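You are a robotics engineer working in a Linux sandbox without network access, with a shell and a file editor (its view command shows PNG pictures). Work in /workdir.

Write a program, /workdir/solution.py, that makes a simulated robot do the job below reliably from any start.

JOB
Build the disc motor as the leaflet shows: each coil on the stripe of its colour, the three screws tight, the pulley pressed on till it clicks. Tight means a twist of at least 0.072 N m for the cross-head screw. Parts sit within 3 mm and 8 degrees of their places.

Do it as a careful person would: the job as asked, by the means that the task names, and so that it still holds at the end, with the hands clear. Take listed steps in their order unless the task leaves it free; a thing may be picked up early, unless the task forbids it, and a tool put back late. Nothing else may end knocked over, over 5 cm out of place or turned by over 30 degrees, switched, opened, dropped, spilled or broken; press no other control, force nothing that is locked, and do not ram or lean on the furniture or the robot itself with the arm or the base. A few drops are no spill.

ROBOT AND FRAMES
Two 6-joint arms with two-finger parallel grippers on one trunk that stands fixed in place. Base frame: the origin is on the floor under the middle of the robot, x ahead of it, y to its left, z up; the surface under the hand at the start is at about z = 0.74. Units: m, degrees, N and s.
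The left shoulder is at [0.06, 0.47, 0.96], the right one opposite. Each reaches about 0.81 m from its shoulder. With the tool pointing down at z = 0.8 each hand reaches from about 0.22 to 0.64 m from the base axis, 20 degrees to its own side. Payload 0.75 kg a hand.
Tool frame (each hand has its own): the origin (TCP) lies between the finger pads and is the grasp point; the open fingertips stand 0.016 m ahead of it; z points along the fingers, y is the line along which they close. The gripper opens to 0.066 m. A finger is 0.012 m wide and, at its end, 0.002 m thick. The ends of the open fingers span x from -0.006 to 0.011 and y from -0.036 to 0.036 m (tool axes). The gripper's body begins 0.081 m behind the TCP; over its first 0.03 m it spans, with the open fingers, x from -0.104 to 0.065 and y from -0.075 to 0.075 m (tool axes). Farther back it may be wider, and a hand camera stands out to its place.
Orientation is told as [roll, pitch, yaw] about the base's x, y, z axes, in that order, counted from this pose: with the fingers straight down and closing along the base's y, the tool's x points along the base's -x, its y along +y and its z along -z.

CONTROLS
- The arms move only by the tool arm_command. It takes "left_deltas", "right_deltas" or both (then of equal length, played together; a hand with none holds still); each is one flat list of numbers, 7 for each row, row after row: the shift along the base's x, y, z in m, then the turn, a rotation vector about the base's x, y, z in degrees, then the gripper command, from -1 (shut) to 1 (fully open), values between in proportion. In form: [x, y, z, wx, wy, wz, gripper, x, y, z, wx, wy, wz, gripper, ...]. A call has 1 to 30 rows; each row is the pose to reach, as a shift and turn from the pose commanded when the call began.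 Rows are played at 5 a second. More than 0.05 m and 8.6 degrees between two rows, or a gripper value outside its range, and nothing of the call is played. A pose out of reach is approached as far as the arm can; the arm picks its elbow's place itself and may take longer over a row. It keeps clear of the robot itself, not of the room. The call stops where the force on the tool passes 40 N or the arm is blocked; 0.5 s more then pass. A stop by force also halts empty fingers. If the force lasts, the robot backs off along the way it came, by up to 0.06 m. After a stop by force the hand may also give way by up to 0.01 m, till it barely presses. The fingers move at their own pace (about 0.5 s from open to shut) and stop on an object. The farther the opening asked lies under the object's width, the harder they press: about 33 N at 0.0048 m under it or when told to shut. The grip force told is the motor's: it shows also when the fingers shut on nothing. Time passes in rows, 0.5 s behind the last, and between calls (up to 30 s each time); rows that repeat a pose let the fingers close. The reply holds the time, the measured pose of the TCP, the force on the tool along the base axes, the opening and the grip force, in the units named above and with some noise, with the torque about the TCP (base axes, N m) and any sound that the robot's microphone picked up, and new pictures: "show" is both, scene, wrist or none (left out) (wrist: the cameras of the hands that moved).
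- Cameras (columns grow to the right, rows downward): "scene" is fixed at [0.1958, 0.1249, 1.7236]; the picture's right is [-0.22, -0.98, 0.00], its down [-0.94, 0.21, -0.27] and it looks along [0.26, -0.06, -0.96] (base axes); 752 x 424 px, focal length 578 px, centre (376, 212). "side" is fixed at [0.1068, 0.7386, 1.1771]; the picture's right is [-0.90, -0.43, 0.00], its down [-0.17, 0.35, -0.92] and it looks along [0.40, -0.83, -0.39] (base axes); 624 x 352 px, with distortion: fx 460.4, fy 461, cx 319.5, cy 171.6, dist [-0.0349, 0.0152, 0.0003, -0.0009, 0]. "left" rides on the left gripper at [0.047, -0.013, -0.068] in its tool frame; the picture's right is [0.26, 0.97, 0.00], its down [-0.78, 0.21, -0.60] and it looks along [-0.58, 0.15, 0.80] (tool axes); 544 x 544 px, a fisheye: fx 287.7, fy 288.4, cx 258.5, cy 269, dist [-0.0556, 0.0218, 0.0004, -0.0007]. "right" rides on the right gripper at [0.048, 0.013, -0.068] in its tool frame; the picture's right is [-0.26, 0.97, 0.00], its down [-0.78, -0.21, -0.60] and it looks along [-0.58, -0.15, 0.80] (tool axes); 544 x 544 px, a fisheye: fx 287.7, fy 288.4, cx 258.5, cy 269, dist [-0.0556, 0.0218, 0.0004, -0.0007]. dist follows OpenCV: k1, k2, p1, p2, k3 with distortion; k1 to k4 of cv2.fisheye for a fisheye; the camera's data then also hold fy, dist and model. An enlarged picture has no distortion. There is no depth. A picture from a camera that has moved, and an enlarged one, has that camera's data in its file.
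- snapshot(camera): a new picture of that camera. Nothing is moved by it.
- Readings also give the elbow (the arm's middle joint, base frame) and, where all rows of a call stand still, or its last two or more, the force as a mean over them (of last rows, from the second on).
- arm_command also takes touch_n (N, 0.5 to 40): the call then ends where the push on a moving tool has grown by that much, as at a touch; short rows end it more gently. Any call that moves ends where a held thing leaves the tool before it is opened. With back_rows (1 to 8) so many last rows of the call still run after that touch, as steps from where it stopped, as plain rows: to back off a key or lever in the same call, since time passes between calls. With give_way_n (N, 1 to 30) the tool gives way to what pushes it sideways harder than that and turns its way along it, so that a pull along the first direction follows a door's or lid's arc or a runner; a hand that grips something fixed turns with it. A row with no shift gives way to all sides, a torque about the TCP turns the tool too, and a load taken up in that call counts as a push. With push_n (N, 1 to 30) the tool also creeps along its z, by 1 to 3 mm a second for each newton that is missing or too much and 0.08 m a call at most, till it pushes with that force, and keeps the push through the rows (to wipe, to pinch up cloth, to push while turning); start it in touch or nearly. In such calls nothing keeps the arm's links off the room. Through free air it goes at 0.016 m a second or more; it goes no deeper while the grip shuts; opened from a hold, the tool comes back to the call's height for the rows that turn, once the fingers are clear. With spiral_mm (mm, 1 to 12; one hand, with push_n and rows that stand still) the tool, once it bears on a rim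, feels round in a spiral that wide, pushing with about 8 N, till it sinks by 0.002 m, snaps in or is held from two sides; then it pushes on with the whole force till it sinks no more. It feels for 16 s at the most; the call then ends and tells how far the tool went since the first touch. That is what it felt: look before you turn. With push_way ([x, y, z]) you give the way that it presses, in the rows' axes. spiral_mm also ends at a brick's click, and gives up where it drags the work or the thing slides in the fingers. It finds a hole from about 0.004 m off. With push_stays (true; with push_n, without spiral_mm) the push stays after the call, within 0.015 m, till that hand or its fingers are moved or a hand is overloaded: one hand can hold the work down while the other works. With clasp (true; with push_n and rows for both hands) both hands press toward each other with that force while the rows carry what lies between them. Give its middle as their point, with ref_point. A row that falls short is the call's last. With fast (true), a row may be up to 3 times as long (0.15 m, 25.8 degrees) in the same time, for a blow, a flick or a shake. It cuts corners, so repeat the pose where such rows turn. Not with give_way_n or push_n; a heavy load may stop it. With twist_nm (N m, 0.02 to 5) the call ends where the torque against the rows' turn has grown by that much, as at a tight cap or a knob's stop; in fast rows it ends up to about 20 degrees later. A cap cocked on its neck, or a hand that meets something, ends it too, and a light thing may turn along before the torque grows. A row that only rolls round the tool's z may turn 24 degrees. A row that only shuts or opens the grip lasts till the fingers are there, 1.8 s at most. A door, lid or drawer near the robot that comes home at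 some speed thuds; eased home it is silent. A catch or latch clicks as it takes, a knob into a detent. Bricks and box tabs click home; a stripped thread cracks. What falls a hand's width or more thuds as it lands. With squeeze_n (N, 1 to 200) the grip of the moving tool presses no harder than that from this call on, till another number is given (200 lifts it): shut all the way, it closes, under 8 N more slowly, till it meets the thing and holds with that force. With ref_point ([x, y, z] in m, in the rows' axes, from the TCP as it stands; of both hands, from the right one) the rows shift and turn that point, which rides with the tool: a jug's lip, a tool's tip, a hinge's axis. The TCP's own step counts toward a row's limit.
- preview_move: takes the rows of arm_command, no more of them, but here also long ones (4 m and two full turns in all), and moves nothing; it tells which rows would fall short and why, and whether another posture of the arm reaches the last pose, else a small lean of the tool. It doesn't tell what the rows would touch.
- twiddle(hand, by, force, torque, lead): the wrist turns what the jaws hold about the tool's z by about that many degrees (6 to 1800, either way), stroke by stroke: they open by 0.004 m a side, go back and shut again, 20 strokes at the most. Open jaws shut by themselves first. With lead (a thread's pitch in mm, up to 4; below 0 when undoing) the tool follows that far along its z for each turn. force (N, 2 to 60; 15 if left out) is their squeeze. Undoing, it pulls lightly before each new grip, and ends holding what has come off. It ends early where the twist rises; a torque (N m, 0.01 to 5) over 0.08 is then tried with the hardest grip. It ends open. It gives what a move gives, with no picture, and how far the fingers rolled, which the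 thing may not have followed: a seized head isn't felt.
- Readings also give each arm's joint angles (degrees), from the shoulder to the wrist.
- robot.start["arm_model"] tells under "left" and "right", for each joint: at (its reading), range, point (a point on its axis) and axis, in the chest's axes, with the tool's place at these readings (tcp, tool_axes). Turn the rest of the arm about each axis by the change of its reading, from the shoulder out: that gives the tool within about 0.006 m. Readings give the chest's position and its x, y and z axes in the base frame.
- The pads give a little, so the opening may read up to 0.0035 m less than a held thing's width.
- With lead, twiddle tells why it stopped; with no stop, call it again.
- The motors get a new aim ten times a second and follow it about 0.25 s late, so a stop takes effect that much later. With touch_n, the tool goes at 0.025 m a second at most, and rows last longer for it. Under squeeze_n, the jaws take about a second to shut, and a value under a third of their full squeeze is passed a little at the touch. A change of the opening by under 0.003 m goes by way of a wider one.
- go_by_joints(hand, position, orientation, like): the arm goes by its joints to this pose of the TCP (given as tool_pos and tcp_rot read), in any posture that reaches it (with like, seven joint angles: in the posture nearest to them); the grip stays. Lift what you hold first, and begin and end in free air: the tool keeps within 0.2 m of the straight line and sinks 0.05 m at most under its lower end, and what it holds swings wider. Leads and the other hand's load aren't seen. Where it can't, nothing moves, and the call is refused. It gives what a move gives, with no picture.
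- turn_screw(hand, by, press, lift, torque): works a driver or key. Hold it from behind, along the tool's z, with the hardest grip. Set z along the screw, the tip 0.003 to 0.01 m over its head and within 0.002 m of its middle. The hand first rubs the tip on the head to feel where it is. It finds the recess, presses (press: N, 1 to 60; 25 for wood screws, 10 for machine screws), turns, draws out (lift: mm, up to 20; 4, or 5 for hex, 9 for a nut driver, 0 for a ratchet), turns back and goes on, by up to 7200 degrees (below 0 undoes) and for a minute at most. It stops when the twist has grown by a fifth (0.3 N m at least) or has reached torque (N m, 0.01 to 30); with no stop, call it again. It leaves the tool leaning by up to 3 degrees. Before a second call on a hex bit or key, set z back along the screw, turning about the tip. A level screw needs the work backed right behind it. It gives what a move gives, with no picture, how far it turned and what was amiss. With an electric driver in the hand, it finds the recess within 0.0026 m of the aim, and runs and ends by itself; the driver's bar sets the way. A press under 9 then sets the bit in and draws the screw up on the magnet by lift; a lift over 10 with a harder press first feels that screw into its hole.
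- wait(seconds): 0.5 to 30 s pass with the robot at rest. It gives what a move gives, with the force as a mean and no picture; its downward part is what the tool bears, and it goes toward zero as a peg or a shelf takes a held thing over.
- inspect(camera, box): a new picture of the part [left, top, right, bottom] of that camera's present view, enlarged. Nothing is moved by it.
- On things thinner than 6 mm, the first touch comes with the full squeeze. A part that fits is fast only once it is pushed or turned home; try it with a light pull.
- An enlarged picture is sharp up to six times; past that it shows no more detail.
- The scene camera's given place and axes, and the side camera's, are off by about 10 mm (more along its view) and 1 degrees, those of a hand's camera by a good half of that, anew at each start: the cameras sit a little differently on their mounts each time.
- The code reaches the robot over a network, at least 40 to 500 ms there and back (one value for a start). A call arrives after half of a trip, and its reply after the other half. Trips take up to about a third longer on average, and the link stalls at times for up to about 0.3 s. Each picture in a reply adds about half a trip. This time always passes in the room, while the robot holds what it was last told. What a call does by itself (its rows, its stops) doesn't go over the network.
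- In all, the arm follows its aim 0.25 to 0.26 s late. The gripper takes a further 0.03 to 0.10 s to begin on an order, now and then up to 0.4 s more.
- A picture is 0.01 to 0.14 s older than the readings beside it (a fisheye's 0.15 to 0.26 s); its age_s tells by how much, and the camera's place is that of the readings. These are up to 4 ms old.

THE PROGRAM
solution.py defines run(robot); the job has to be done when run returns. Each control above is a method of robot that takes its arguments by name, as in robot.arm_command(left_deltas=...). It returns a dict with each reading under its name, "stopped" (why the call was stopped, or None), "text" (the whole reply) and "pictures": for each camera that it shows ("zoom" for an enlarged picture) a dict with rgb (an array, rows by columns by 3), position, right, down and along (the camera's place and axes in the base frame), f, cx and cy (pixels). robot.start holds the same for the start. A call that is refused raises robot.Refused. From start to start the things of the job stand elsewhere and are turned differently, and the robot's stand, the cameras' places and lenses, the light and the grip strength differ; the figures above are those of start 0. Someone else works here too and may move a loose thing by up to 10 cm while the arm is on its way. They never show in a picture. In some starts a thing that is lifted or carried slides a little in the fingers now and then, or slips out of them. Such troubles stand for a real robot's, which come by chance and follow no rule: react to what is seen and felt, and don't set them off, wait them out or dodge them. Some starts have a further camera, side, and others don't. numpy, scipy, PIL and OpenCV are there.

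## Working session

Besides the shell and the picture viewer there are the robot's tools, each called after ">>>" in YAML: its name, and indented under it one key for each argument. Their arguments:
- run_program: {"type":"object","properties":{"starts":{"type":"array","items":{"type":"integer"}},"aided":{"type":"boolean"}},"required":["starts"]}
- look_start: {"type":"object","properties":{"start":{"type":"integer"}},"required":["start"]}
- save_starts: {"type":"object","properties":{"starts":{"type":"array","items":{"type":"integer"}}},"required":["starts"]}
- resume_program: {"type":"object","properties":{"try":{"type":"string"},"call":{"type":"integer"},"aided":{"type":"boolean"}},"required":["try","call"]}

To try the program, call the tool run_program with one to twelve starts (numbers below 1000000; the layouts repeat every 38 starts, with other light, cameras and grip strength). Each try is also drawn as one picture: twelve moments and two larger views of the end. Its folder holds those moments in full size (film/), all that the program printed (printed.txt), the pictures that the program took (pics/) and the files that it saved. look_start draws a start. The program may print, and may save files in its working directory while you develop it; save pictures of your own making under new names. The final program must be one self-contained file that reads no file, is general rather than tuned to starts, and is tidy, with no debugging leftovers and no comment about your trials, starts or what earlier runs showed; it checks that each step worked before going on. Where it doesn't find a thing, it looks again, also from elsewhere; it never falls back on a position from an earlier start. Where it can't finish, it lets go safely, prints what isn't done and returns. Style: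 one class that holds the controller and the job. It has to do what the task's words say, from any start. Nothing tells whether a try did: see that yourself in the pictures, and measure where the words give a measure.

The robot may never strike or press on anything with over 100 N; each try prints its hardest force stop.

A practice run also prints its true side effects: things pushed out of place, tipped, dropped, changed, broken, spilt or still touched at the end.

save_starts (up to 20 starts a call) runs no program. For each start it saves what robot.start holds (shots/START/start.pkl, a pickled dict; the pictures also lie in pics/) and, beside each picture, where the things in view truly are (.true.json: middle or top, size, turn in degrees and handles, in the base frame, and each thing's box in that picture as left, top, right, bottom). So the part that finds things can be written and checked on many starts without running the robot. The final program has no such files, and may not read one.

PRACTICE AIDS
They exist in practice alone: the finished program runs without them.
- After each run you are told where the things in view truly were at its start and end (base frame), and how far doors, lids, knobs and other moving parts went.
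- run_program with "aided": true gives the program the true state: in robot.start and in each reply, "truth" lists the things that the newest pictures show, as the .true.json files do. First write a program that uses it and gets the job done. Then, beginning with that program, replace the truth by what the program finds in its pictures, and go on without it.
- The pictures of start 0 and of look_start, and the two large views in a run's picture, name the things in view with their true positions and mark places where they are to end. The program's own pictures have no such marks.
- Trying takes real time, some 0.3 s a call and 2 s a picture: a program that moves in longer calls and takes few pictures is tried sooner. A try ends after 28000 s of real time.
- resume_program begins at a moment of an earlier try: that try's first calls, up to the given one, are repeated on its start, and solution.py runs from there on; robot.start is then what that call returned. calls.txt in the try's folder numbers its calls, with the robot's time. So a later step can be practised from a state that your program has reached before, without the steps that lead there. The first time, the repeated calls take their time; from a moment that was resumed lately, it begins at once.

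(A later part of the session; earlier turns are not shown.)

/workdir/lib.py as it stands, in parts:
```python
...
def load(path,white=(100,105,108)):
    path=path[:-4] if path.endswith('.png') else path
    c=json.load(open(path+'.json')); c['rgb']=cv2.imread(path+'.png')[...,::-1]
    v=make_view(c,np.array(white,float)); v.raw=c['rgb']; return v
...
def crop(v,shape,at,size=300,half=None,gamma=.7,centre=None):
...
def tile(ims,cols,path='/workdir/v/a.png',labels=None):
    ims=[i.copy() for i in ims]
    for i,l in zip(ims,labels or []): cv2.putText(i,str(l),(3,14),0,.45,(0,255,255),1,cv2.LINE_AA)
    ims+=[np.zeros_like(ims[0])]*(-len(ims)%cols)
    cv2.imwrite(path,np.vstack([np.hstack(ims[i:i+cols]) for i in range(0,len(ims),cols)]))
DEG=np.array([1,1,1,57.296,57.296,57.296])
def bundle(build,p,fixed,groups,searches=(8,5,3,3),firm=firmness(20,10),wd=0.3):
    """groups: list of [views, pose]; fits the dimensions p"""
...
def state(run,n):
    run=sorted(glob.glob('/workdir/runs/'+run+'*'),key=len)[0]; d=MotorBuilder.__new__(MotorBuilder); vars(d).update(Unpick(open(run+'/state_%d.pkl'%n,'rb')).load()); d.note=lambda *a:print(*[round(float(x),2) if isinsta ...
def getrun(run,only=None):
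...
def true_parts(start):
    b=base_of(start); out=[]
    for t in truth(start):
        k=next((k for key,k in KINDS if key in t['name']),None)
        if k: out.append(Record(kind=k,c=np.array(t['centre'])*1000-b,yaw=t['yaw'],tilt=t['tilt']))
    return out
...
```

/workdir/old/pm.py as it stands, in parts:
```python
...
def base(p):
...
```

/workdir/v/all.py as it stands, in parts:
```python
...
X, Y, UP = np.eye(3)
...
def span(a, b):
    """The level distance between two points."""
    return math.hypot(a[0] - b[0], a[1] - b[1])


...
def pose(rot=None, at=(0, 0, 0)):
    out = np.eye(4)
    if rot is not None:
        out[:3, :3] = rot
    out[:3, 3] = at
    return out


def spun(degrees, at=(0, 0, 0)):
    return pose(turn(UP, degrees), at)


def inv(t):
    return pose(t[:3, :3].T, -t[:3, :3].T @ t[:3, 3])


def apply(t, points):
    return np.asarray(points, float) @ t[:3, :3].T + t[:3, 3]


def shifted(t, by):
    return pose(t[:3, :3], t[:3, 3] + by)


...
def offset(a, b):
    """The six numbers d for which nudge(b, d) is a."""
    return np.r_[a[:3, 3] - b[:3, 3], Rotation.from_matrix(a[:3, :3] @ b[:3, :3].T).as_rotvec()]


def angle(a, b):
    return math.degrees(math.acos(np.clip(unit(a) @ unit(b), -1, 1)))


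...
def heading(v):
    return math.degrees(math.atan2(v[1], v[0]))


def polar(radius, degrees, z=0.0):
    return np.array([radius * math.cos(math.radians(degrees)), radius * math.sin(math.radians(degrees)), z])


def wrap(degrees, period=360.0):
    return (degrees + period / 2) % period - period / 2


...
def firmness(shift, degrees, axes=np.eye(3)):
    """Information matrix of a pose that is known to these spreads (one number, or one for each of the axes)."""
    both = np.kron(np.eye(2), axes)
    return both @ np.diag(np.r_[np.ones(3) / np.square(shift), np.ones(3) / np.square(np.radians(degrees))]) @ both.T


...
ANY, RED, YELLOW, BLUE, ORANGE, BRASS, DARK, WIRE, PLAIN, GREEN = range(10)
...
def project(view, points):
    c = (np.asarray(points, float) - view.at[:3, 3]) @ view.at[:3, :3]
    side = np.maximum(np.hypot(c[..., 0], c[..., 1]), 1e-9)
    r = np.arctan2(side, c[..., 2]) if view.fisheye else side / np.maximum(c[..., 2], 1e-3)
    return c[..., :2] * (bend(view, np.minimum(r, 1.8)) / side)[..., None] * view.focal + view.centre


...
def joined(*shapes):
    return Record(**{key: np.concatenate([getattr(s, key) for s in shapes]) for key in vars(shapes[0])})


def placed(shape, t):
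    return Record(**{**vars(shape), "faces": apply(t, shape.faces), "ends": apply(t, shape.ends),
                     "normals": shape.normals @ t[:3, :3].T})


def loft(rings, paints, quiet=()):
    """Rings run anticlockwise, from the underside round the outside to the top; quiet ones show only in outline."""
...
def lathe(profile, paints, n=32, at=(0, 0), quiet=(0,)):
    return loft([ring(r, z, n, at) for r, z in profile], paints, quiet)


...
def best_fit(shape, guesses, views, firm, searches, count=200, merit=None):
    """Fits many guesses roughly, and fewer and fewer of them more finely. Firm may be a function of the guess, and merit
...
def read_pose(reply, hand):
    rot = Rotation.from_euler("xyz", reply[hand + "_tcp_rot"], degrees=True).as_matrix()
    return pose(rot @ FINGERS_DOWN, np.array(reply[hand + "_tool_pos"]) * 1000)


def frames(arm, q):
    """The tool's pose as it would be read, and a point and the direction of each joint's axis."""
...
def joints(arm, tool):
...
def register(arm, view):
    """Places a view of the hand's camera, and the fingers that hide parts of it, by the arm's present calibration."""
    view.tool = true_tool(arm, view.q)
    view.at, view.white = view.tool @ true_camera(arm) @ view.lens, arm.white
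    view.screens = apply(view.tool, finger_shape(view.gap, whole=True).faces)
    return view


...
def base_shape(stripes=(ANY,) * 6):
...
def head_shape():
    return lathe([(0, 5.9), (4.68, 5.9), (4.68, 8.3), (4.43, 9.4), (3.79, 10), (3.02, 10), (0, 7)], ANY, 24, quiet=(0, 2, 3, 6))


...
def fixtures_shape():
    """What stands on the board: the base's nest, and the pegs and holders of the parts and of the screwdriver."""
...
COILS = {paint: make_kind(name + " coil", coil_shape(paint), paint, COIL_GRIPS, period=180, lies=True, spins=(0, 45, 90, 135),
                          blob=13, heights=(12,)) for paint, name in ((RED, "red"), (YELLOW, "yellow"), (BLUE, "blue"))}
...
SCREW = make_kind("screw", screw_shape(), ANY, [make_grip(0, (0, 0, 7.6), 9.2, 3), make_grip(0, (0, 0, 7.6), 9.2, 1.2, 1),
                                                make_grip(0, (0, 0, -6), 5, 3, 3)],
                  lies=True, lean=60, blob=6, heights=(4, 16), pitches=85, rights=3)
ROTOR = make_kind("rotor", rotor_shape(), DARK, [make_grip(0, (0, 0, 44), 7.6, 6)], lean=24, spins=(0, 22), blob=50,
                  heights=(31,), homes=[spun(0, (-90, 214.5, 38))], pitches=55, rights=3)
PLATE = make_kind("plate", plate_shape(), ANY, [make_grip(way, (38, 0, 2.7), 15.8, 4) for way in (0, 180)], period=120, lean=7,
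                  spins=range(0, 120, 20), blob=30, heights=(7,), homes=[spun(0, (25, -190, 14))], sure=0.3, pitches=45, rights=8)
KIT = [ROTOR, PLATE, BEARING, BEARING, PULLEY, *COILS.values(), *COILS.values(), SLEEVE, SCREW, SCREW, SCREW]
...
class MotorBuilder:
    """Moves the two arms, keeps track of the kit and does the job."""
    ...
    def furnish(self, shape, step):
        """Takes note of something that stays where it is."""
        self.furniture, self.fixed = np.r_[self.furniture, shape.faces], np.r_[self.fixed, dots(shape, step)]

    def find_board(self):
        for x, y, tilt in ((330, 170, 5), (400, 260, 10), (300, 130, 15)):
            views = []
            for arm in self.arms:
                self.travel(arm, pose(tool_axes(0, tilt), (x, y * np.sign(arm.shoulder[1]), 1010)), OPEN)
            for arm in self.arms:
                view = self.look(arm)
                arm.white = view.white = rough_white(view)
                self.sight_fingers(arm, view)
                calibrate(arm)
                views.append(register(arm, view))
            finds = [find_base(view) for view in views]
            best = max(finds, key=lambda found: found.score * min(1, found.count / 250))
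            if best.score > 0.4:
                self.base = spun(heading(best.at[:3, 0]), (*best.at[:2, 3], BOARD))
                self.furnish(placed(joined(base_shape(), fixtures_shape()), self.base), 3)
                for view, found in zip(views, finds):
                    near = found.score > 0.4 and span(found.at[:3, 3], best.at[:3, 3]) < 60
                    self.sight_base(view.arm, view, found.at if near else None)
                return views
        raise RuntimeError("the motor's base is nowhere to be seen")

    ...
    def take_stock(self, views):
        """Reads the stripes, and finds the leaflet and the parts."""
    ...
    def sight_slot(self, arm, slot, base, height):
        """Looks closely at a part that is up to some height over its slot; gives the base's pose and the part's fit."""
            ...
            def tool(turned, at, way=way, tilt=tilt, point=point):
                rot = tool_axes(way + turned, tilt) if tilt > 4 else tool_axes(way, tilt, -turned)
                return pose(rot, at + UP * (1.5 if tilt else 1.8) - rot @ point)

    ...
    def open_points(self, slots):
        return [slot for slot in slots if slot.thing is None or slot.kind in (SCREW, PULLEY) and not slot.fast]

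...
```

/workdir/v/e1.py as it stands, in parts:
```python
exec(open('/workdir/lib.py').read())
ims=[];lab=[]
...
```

View /workdir/v/a.png

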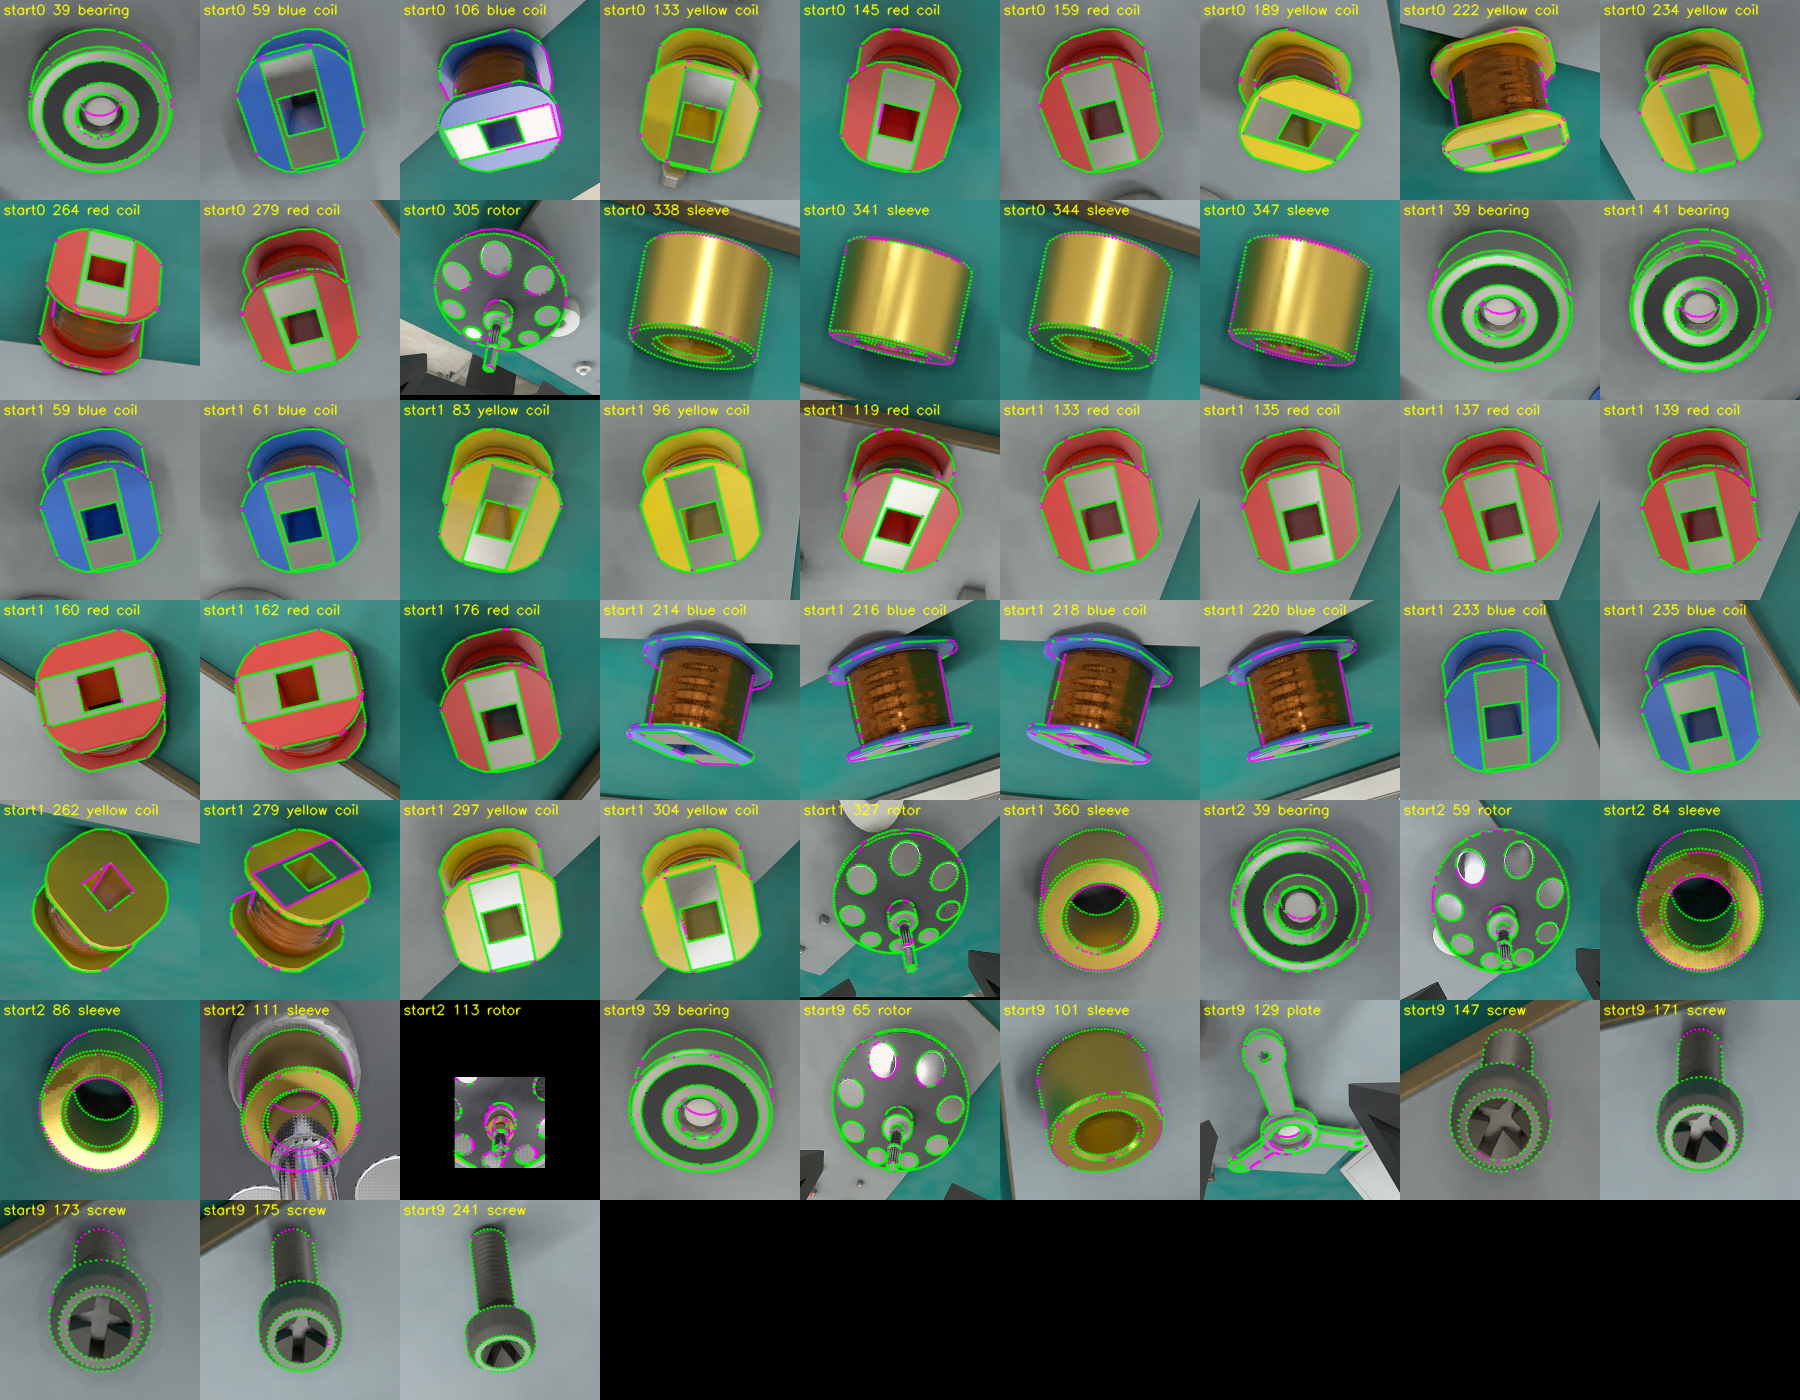

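```bash
cd /workdir; cat > v/f1.py <<'E'
exec(open('/workdir/lib.py').read())
MotorBuilder.note=lambda *a:None
for run in sys.argv[1:]:
    L=getrun(run,set(range(40))); s=int(run.split('start')[1]); t0=time.time()
    views=[v for v in L.views if v.fisheye and getattr(v,'why','glance') in ('glance','find_board')]
    for v in views: register(v.arm,v)
    d=MotorBuilder.__new__(MotorBuilder); d.arms=L.arms; d.base=L.base; d.things=[Record(kind=kind,at=None,last=None,views=[],relays=0,fitted=False) for kind in KIT]
    d.furniture,d.fixed=np.zeros((0,3,3)),np.zeros((0,3)); d.furnish(placed(joined(base_shape(),fixtures_shape()),d.base),3)
    d.take_stock(views); out=[]; T=true_parts(s)
    for t in d.things:
        if t.at is None: out.append(t.kind.name+' MISSING'); continue
        r=inv(d.base)@t.at; c=apply(r,(0,0,11) if t.kind is ROTOR else (0,0,0))
        u=min([u for u in T if u.kind is t.kind] or [None],key=lambda u:u and span(u.c,c))
        if u is None: continue
        tilt=angle(r[:3,2],UP); e=span(u.c,c); dy=abs(wrap(heading(r[:3,0])-u.yaw,180)) if t.kind.paint in COILS and u.tilt<40 else 0
        if t.kind is not PLATE and (e>3.5 or abs(tilt-u.tilt)>7 or dy>12 or abs(c[2]-u.c[2])>2.5): out.append('%s %s vs %s tilt %d vs %d dyaw %d'%(t.kind.name,c.round(),u.c.round(),tilt,u.tilt,dy))
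    print(run,'%.0fs'%(time.time()-t0),*out,sep='\n    ',flush=True)
E
(python3 v/f1.py 028_start1 028_start5 028_start8 028_start9 028_start13 029_start0 029_start1 > v/o1.txt &  python3 v/f1.py 028_start14 028_start16 028_start19 028_start21 028_start22 029_start2 029_start9 > v/o2.txt; wait); cat v/o1.txt v/o2.txt
```

```text
028_start1
    26s
    screw [ 95. -44.   9.] vs [-83. 150.  10.] tilt 0 vs 0 dyaw 0
028_start5
    23s
028_start8
    22s
028_start9
    22s
028_start13
    22s
029_start0
    21s
    red coil [ 69. 382.   3.] vs [ 70. 383.   0.] tilt 0 vs 0 dyaw 0
029_start1
    22s
    screw [ 95. -44.  10.] vs [-83. 150.  10.] tilt 0 vs 0 dyaw 0
028_start14
    23s
028_start16
    25s
    screw [  96. -106.    9.] vs [105. -11.  10.] tilt 0 vs 0 dyaw 0
028_start19
    21s
028_start21
    20s
028_start22
    20s
    yellow coil [122. 290.   4.] vs [124. 289.   0.] tilt 0 vs 0 dyaw 0
029_start2
    22s
029_start9
    20s
```

```bash
cd /workdir; python3 - <<'E'
exec(open('/workdir/lib.py').read())
for s in (1,16,22):
    print(s,[u.c.round() for u in true_parts(s) if u.kind is SCREW],[(u.c.round(),u.tilt) for u in true_parts(s) if u.kind is COILS[YELLOW]])
d=state('029_start1',37); print([(inv(d.base)@t.at)[:3,3].round() for t in d.things if t.kind is SCREW])
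F=pickle.load(open('runs/028_start16/found.pkl','rb')); L=getrun('028_start16',{-1}); print([(inv(L.base)@a)[:3,3].round() for n,a in F['things'] if n=='screw'])
E
```

```text
1 [array([-164., -138.,   10.]), array([-83., 150.,  10.])] [(array([ 49., 377.,   0.]), 0), (array([134., 263.,   4.]), 90)]
16 [array([105., -11.,  10.]), array([-68., 171.,  10.])] [(array([ 18., 120.,   9.]), 0), (array([  0., 339.,   0.]), 0)]
22 [array([ -52., -264.,   10.]), array([ 1., 93., 10.]), array([-181., -104.,   -6.])] [(array([ 73., 318.,   0.]), 0), (array([124., 289.,   0.]), 0)]
[array([-83., 150.,   9.]), array([-164., -138.,    9.]), array([ 95., -44.,  10.])]
[array([-68., 171.,   9.]), array([105., -11.,  10.]), array([  96., -106.,    9.])]
```

```bash
cd /workdir; python3 - <<'E'
exec(open('/workdir/lib.py').read())
L=getrun('029_start1',{-1}); arm=L.arms[1]
for n,name,k,rep,aims in L.calls:
    if 273<=n<=276 or 287<=n<=290:
        if 'left_tool_pos' in rep:
            r=read_pose(rep,'left'); q=joints(arm,r); print(n,np.degrees(q).round(1),rep['left_joint angles'],frames(arm,q)[1][3].round(),frames(arm,q)[1][2].round(),np.degrees(joints(arm,aims[1])).round(1))
print(np.degrees(arm.errors[:6]))
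s=pickle.load(open('shots/0/start.pkl','rb')); print(s['arm_model']['left']['range'],s['arm_model']['left']['at'])
E
cat > v/s2.py <<'E'
exec(open('/workdir/lib.py').read())
ims=[];lab=[]
for run in sys.argv[1].split(','):
    L=getrun(run,{-1}); ns=[s['n'] for s in L.shots if s['why']=='sight_slot']
    if len(sys.argv)>2: ns=[n for n in ns if str(n) in sys.argv[2:]]
    else: ns=[n for n in ns if run!='029_start9' or n<290 or n%5==0]
    L=getrun(run,set(ns)); cps=sorted(int(f.split('_')[-1][:-4]) for f in glob.glob(L.dir+'/state_*.pkl'))
    for v in L.views:
        d=state(run,max(c for c in cps if c<v.n)); d.look=lambda *a:v
        nxt=[c for c in cps if c>=v.n]
        fitted=[sl for st in d.steps for sl in st if sl.thing is not None]
        step=next(st for k,st in enumerate(d.steps) if d.open_points(st) and not (k==1 and run[4:] in ('start9','start2')))
        slot=min(step,key=lambda sl:np.linalg.norm(project(v,apply(d.base,sl.seat[:3,3]+UP*min(sl.kind.top,8)))-v.size/2))
        t0=time.time(); print(run,v.n,slot.name,end=' '); base,found=d.sight_slot(v.arm,slot,d.base,7 if slot.thing else slot.entry+1)
        ims.append(crop(v,head_shape() if slot.kind is SCREW else slot.kind.shape,found.at,200)); lab.append('%s %d'%(run[4:],v.n))
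tile(ims,9,labels=lab)
E
python3 v/s2.py 029_start0,029_start1,029_start2,029_start9
```

```text
273 [-31.6 -11.2  29.5  -5.4 107.  165.8] [31.6, 67.4, 0.0, 40.9, 5.4, 106.9, -165.9] [558. 163. 926.] [ 315.  313. 1020.] [-31.7 -12.5  29.6  -5.6 106.9 165.8]
274 [-31.6 -11.2  29.2  -5.3 107.4 165.7] [31.6, 67.5, 0.0, 40.5, 5.3, 107.3, -165.8] [558. 163. 927.] [ 315.  313. 1020.] [-31.6 -12.2  29.1  -5.3 107.  165.7]
275 [-31.4  -8.4  20.7  -5.6 113.2 164.9] [31.4, 70.4, 0.0, 31.9, 5.6, 113.2, -164.9] [568. 160. 941.] [ 318.  312. 1005.] [-31.6 -12.2  29.1  -5.3 107.  165.7]
276 [-31.4  -8.3  20.5  -5.5 113.3 164.9] [31.4, 70.4, 0.0, 31.9, 5.5, 113.2, -165.0] [569. 159. 941.] [ 318.  312. 1004.] [-31.2  -3.3   4.9  -5.9 122.1 163.8]
287 [-75.9 -39.   64.1  54.4  74.1  68.9] [75.9, 39.7, 0.0, 75.5, -54.5, 74.0, -68.9] [ 184.  -24. 1025.] [ 118.  240. 1153.] [-36.2 -53.2  98.9   8.   26.5 -23.6]
288 [-76.4 -33.4  64.2  57.2  70.8  65.4] [76.4, 45.4, 0.0, 75.4, -57.2, 70.9, -65.4] [180. -29. 975.] [ 120.  222. 1129.] [-75.9 -39.4  63.2  55.   74.2  69.1]
289 [-76.5 -32.9  63.5  57.1  71.1  66. ] [76.5, 45.9, 0.0, 74.7, -57.2, 71.0, -66.0] [181. -31. 973.] [ 120.  220. 1126.] [-76.4 -28.   64.   59.7  67.2  59.4]
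290 [-76.5 -37.5  60.3  54.9  76.6  74.1] [76.5, 41.3, 0.0, 71.5, -55.0, 76.6, -74.1] [ 181.  -35. 1030.] [ 117.  234. 1146.] [-76.5 -25.8  63.5  60.4  66.2  57.9]
[ 0.02 -0.42 -0.22 -2.11 -1.13  1.05]
[[-175.0, 175.0], [-104.0, 70.0], [0.0, 0.0], [2.0, 178.0], [-175.0, 175.0], [-105.0, 126.0], [-175.0, 175.0]] [40.69, 7.69, 0.0, 88.58, -0.03, 84.62, 40.47]
029_start0 57 the lower bearing  slot 0.81 422 [0.2  0.6  0.16] [-0.41 -0.14  0.45]
029_start0 104 the blue coil at 210 degrees  slot 0.77 278 [0.17 0.11 0.5 ] [-0.31 -1.24  0.47]
029_start0 130 the blue coil at 30 degrees  slot 0.75 280 [0.55 0.16 0.43] [-0.01 -0.35  0.29]
029_start0 187 the red coil at 270 degrees  slot 0.74 285 [0.55 0.17 0.87] [0.58 0.12 0.24]
029_start0 220 the yellow coil at 330 degrees  slot 0.74 287 [0.81 0.32 0.22] [ 0.8  -0.01 -0.29]
029_start0 260 the yellow coil at 150 degrees  slot 0.76 280 [0.04 0.42 0.28] [ 0.3  -0.68  0.64]
029_start0 301 the red coil at 90 degrees  slot 0.76 261 [0.72 0.1  0.83] [0.7  0.11 0.19]
029_start0 335 the rotor  slot 0.75 389 [-0.39  0.52  0.44] [0.44 0.77 0.25]
029_start1 57 the lower bearing  slot 0.81 430 [0.2  0.25 0.21] [-0.28  0.17  0.72]
029_start1 80 the blue coil at 210 degrees  slot 0.81 281 [0.75 0.2  0.36] [-0.95 -0.36  0.7 ]
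029_start1 116 the yellow coil at 330 degrees  slot 0.76 277 [0.42 0.16 0.25] [-0.51 -0.05  0.13]
029_start1 158 the red coil at 270 degrees  slot 0.8 276 [0.75 0.42 0.35] [-0.28 -0.14  0.46]
029_start1 211 the red coil at 90 degrees  slot 0.78 285 [0.36 0.2  0.33] [-0.44 -0.17  0.46]
029_start1 259 the blue coil at 30 degrees  slot 0.79 275 [0.73 0.36 0.44] [-0.81 -0.32  0.22]
029_start1 325 the yellow coil at 150 degrees  slot 0.78 277 [-0.02  0.06  0.37] [-0.82 -0.5   0.91]
029_start1 358 the rotor  slot 0.76 391 [0.07 0.4  0.13] [-0.58 -0.38  0.67]
029_start1 385 the sleeve  slot 0.52 327 [1.07 0.57 0.16] [ 0.41  0.   -0.54]
029_start2 57 the lower bearing  slot 0.84 438 [0.21 0.05 0.27] [ 0.09 -0.1   0.57]
029_start2 82 the rotor  slot 0.75 402 [-0.15  0.33  0.21] [0.42 0.04 0.35]
029_start2 109 the sleeve  slot 0.5 289 [0.81 1.73 9.74] [ 0.3  -0.18  0.04]
029_start2 138 the sleeve  slot 0.14 384 [27.71  0.46  3.  ] [0. 0. 0.]
029_start9 63 the lower bearing  slot 0.78 426 [0.26 0.34 0.16] [0.26 0.15 0.44]
029_start9 98 the rotor  slot 0.71 405 [-0.22  1.09  0.41] [-0.05  0.2   0.13]
029_start9 127 the sleeve  slot 0.55 290 [-0.24  0.61  0.32] [ 0.22 -0.07  1.01]
029_start9 144 the plate  slot 0.68 344 [-0.29  0.75  0.26] [-0.21  0.16  0.48]
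029_start9 168 the screw at 120 degrees  slot 0.68 142 [0.44 1.62 1.63] [-0.16  0.89  1.11]
029_start9 239 the screw at 240 degrees  slot 0.72 140 [2.01 1.3  1.43] [ 0.18  0.22 -0.16]
029_start9 285 the screw at 0 degrees  slot 0.68 117 [2.94 1.28 2.4 ] [ 0.81 -0.63 -0.13]
029_start9 289 the screw at 0 degrees  slot 0.76 111 [3.93 1.16 1.71] [ 1.57  0.06 -0.25]
029_start9 300 the screw at 0 degrees  slot 0.52 103 [4.02 1.25 3.15] [-2.19  1.3   1.55]
029_start9 305 the screw at 0 degrees  slot 0.56 104 [3.5  1.71 2.81] [-1.69  1.71  1.45]
029_start9 330 the screw at 0 degrees  slot 0.21 104 [3.33 0.34 1.34] [ 0.73 -0.54  0.13]
029_start9 335 the screw at 0 degrees  slot 0.23 104 [2.21 0.24 1.13] [-1.25  0.05  1.91]
029_start9 355 the screw at 0 degrees  slot 0.78 104 [1.35 1.15 1.29] [0.91 1.03 0.58]
029_start9 380 the screw at 0 degrees  slot 0.81 105 [0.62 1.18 1.35] [ 1.41 -0.43  0.65]
029_start9 415 the screw at 0 degrees  slot 0.72 105 [-0.07  1.17  2.37] [ 2.98 -0.28 -0.28]
029_start9 445 the screw at 0 degrees  slot 0.79 90 [-0.56  1.13  2.03] [ 2.07 -0.56 -0.29]
029_start9 475 the screw at 0 degrees  slot 0.55 105 [1.09 1.29 2.99] [-0.06 -0.83 -0.2 ]
```

View /workdir/v/a.png

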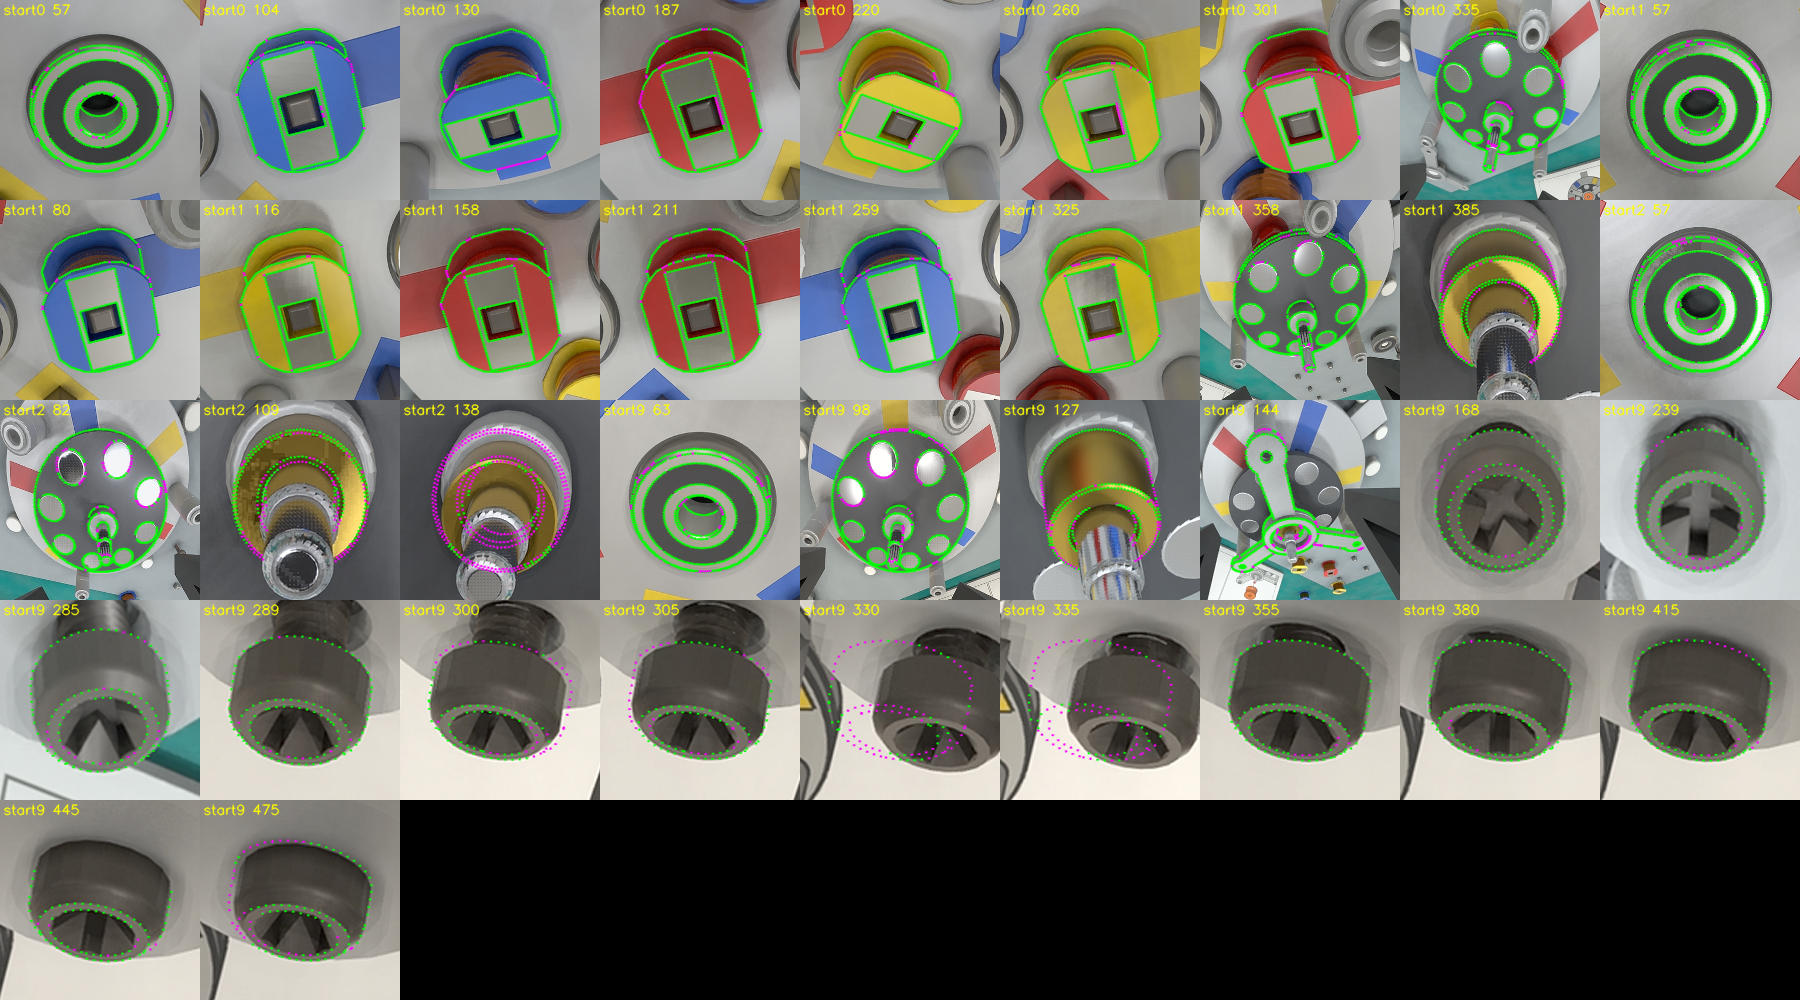

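```bash
cd /workdir; python3 - <<'E'
exec(open('/workdir/lib.py').read())
L=getrun('029_start9',{153,187,258,239,285,445})
tile([((v.raw[...,::-1]/255.)**1.1*255).astype('u1') for v in L.views],3,labels=[v.n for v in L.views])
E
```

```text
(no output)
```

View /workdir/v/a.png

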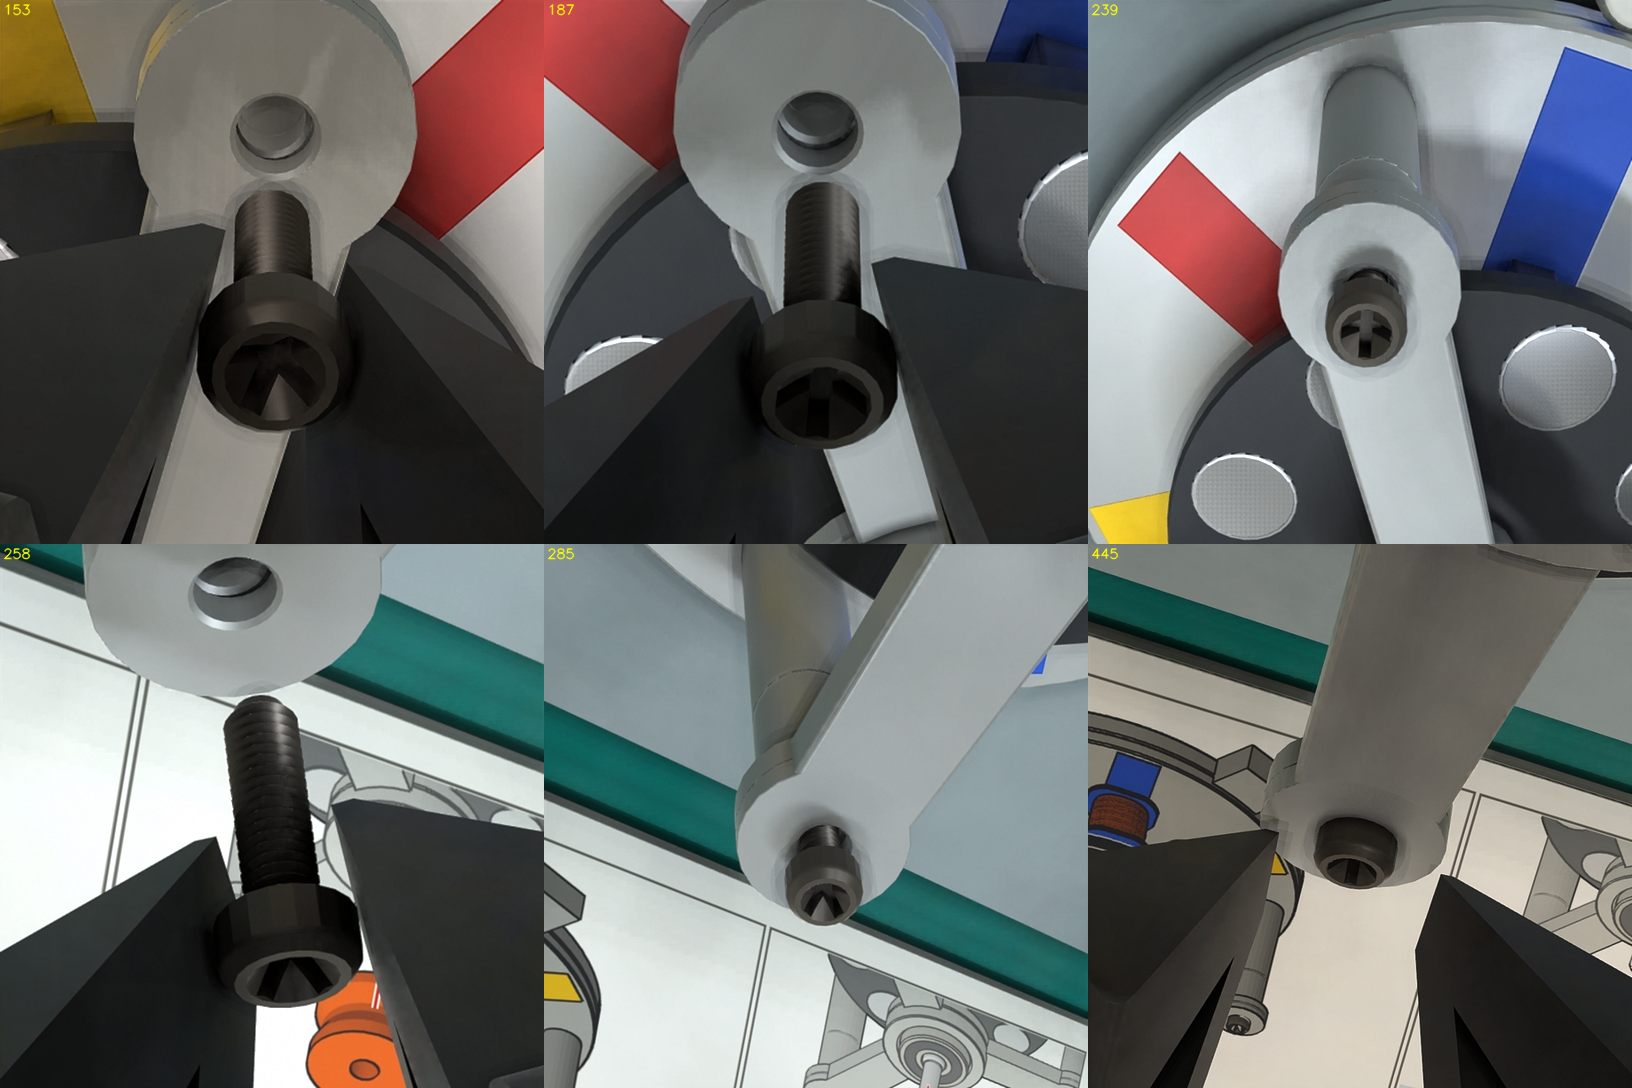

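```bash
cd /workdir; cat > v/s3.py <<'E'
exec(open('/workdir/lib.py').read())
def lug(p):
    ways=np.r_[np.linspace(-131,131,20),160,200]
    def circle(r): return np.array([polar(r,w) for w in ways])
    rim=circle(p['R']); rim[-2:]=(-45,p['w'],0),(-45,-p['w'],0)
    a=math.sqrt(p['R']**2-p['w']**2); rim[0]=(-a,-p['w'],0); rim[19]=(-a,p['w'],0)
    arm=loft([circle(p['r'])+UP*(5.9-p['c']),circle(p['r'])+p['zh']*UP,rim+p['zb']*UP,rim+5.9*UP,circle(p['rc'])+5.9*UP,circle(p['r'])+UP*(5.9-p['c'])],PLAIN,(0,5))
    return joined(arm,lathe([(p['rp'],-48),(p['rp'],0)],PLAIN,20,quiet=(0,1)),lathe([(4,3),(p['ri'],3),(p['ri'],-5)],ANY,20,quiet=(0,2)))
pairs={153:120,163:120,168:120,181:240,187:240,193:240,200:240,222:240,234:240,239:240,258:0,266:0,273:0,280:0,285:0,289:0,294:0,330:0,445:0}
L=getrun('029_start9',set(pairs)); groups=[]
p=dict(R=10.55,w=7.96,r=2.8,rc=3.3,c=0.5,zh=3,zb=0,rp=7,ri=2.7)
for v in L.views:
    at=L.base@spun(pairs[v.n])@pose(None,(64,0,60))
    sc=apply(v.tool@v.hold,SCREW.shape.faces) if v.held else apply(at@pose(None,(0,0,5 if v.n<300 else 2 if v.n<400 else 0)),SCREW.shape.faces)
    v.screens=np.r_[v.screens,sc]
    f=best_fit(lug(p),[shifted(at,(x,y,0)) for x in (-2,0,2) for y in (-2,0,2)],[v],firmness((1.5,1.5,.4),.3),(1.5,1,.7),400)
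    print(v.n,round(f.score,2),f.count,offset(f.at,at)*DEG); groups.append([[v],f.at])
p,poses=bundle(lug,p,(),groups,(5,4,3,3),firmness((1,1,.3),.2))
s=lug(p)
for g,a in zip(groups,poses): print(offset(a,g[1])*DEG)
tile([crop(g[0][0],s,a,320,gamma=1,half=g[0][0].focal[0]*15/np.linalg.norm(a[:3,3]-g[0][0].at[:3,3]),centre=a[:3,3]+UP*5) for g,a in zip(groups,poses)],5,labels=[g[0][0].n for g in groups])
E
python3 v/s3.py
```

```text
153 0.59 189 [ 0.45 -0.01  0.35  0.1  -0.05  0.04]
163 0.5 168 [ 0.12  0.41 -0.05  0.05  0.21  0.04]
168 0.71 279 [-0.01  0.48  0.24  0.04  0.03  0.16]
181 0.69 218 [ 0.47  0.21  0.13 -0.13  0.14  0.25]
187 0.71 205 [ 0.57  0.43  0.02 -0.26  0.36  0.23]
193 0.7 204 [ 0.51  0.41  0.24 -0.26  0.35  0.24]
200 0.69 212 [-0.07 -0.25 -0.08 -0.33  0.34  0.27]
222 0.68 215 [ 0.58  0.48  0.18 -0.13  0.09  0.23]
234 0.64 184 [ 0.05  0.34  0.08 -0.49 -0.13  0.05]
239 0.76 312 [-0.01  0.3   0.28 -0.32 -0.01  0.14]
258 0.59 132 [ 0.84  0.6  -0.25  0.02  0.26  0.09]
266 0.55 130 [ 0.82  0.57 -0.08  0.04 -0.04  0.94]
273 0.59 134 [ 0.96  0.59 -0.08 -0.04 -0.09  1.  ]
280 0.52 143 [ 1.09  0.43 -0.07 -0.42 -0.47  0.3 ]
285 0.55 315 [ 0.65  0.41  0.21 -0.63 -0.25  0.53]
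289 0.58 259 [ 1.54  1.56 -0.   -1.03 -0.56  0.51]
294 0.69 219 [ 1.59  2.49  0.15 -0.87 -0.53  0.99]
330 0.67 211 [ 1.54  3.1   0.34 -1.16 -0.66  1.25]
445 0.7 187 [ 1.86 -0.13  0.12  0.79 -0.16  0.64]
R=10.56(0.01) w=7.97(0.01) r=3.00(0.01) rc=3.41(0.00) c=0.23(1.83) zh=3.28(0.02) zb=-0.07(0.02) rp=7.04(0.01) ri=2.77(0.01)
[ 0.04 -0.04 -0.22 -0.09 -0.04  0.01]
[ 0.02 -0.04  0.02 -0.13 -0.14 -0.04]
[ 0.05 -0.06 -0.2  -0.07 -0.03 -0.01]
[ 0.07  0.04 -0.17 -0.12  0.06 -0.03]
[ 0.05  0.05 -0.17 -0.05  0.46 -0.06]
[ 0.04  0.04 -0.14 -0.06  0.49 -0.07]
[ 0.05  0.05 -0.17 -0.03  0.51 -0.06]
[ 0.05  0.04 -0.18 -0.07  0.06 -0.03]
[ 0.04  0.04 -0.01  0.06 -0.16  0.03]
[ 0.07  0.06 -0.14  0.02 -0.02  0.01]
[-0.4  -0.17  0.29 -0.24  0.11 -0.01]
[-0.22 -0.08  0.13 -0.27  0.02  0.46]
[-0.27 -0.11  0.19 -0.26  0.07  0.37]
[ 0.08  0.04 -0.03 -0.02 -0.02  0.24]
[ 0.16  0.08 -0.17 -0.02  0.05  0.07]
[ 0.09  0.02 -0.04 -0.03 -0.14  0.01]
[ 0.15  0.01 -0.06  0.03 -0.07  0.01]
[ 0.12  0.02 -0.05 -0.02 -0.09  0.03]
[ 0.17  0.01 -0.07  0.1   0.04  0.03]
```

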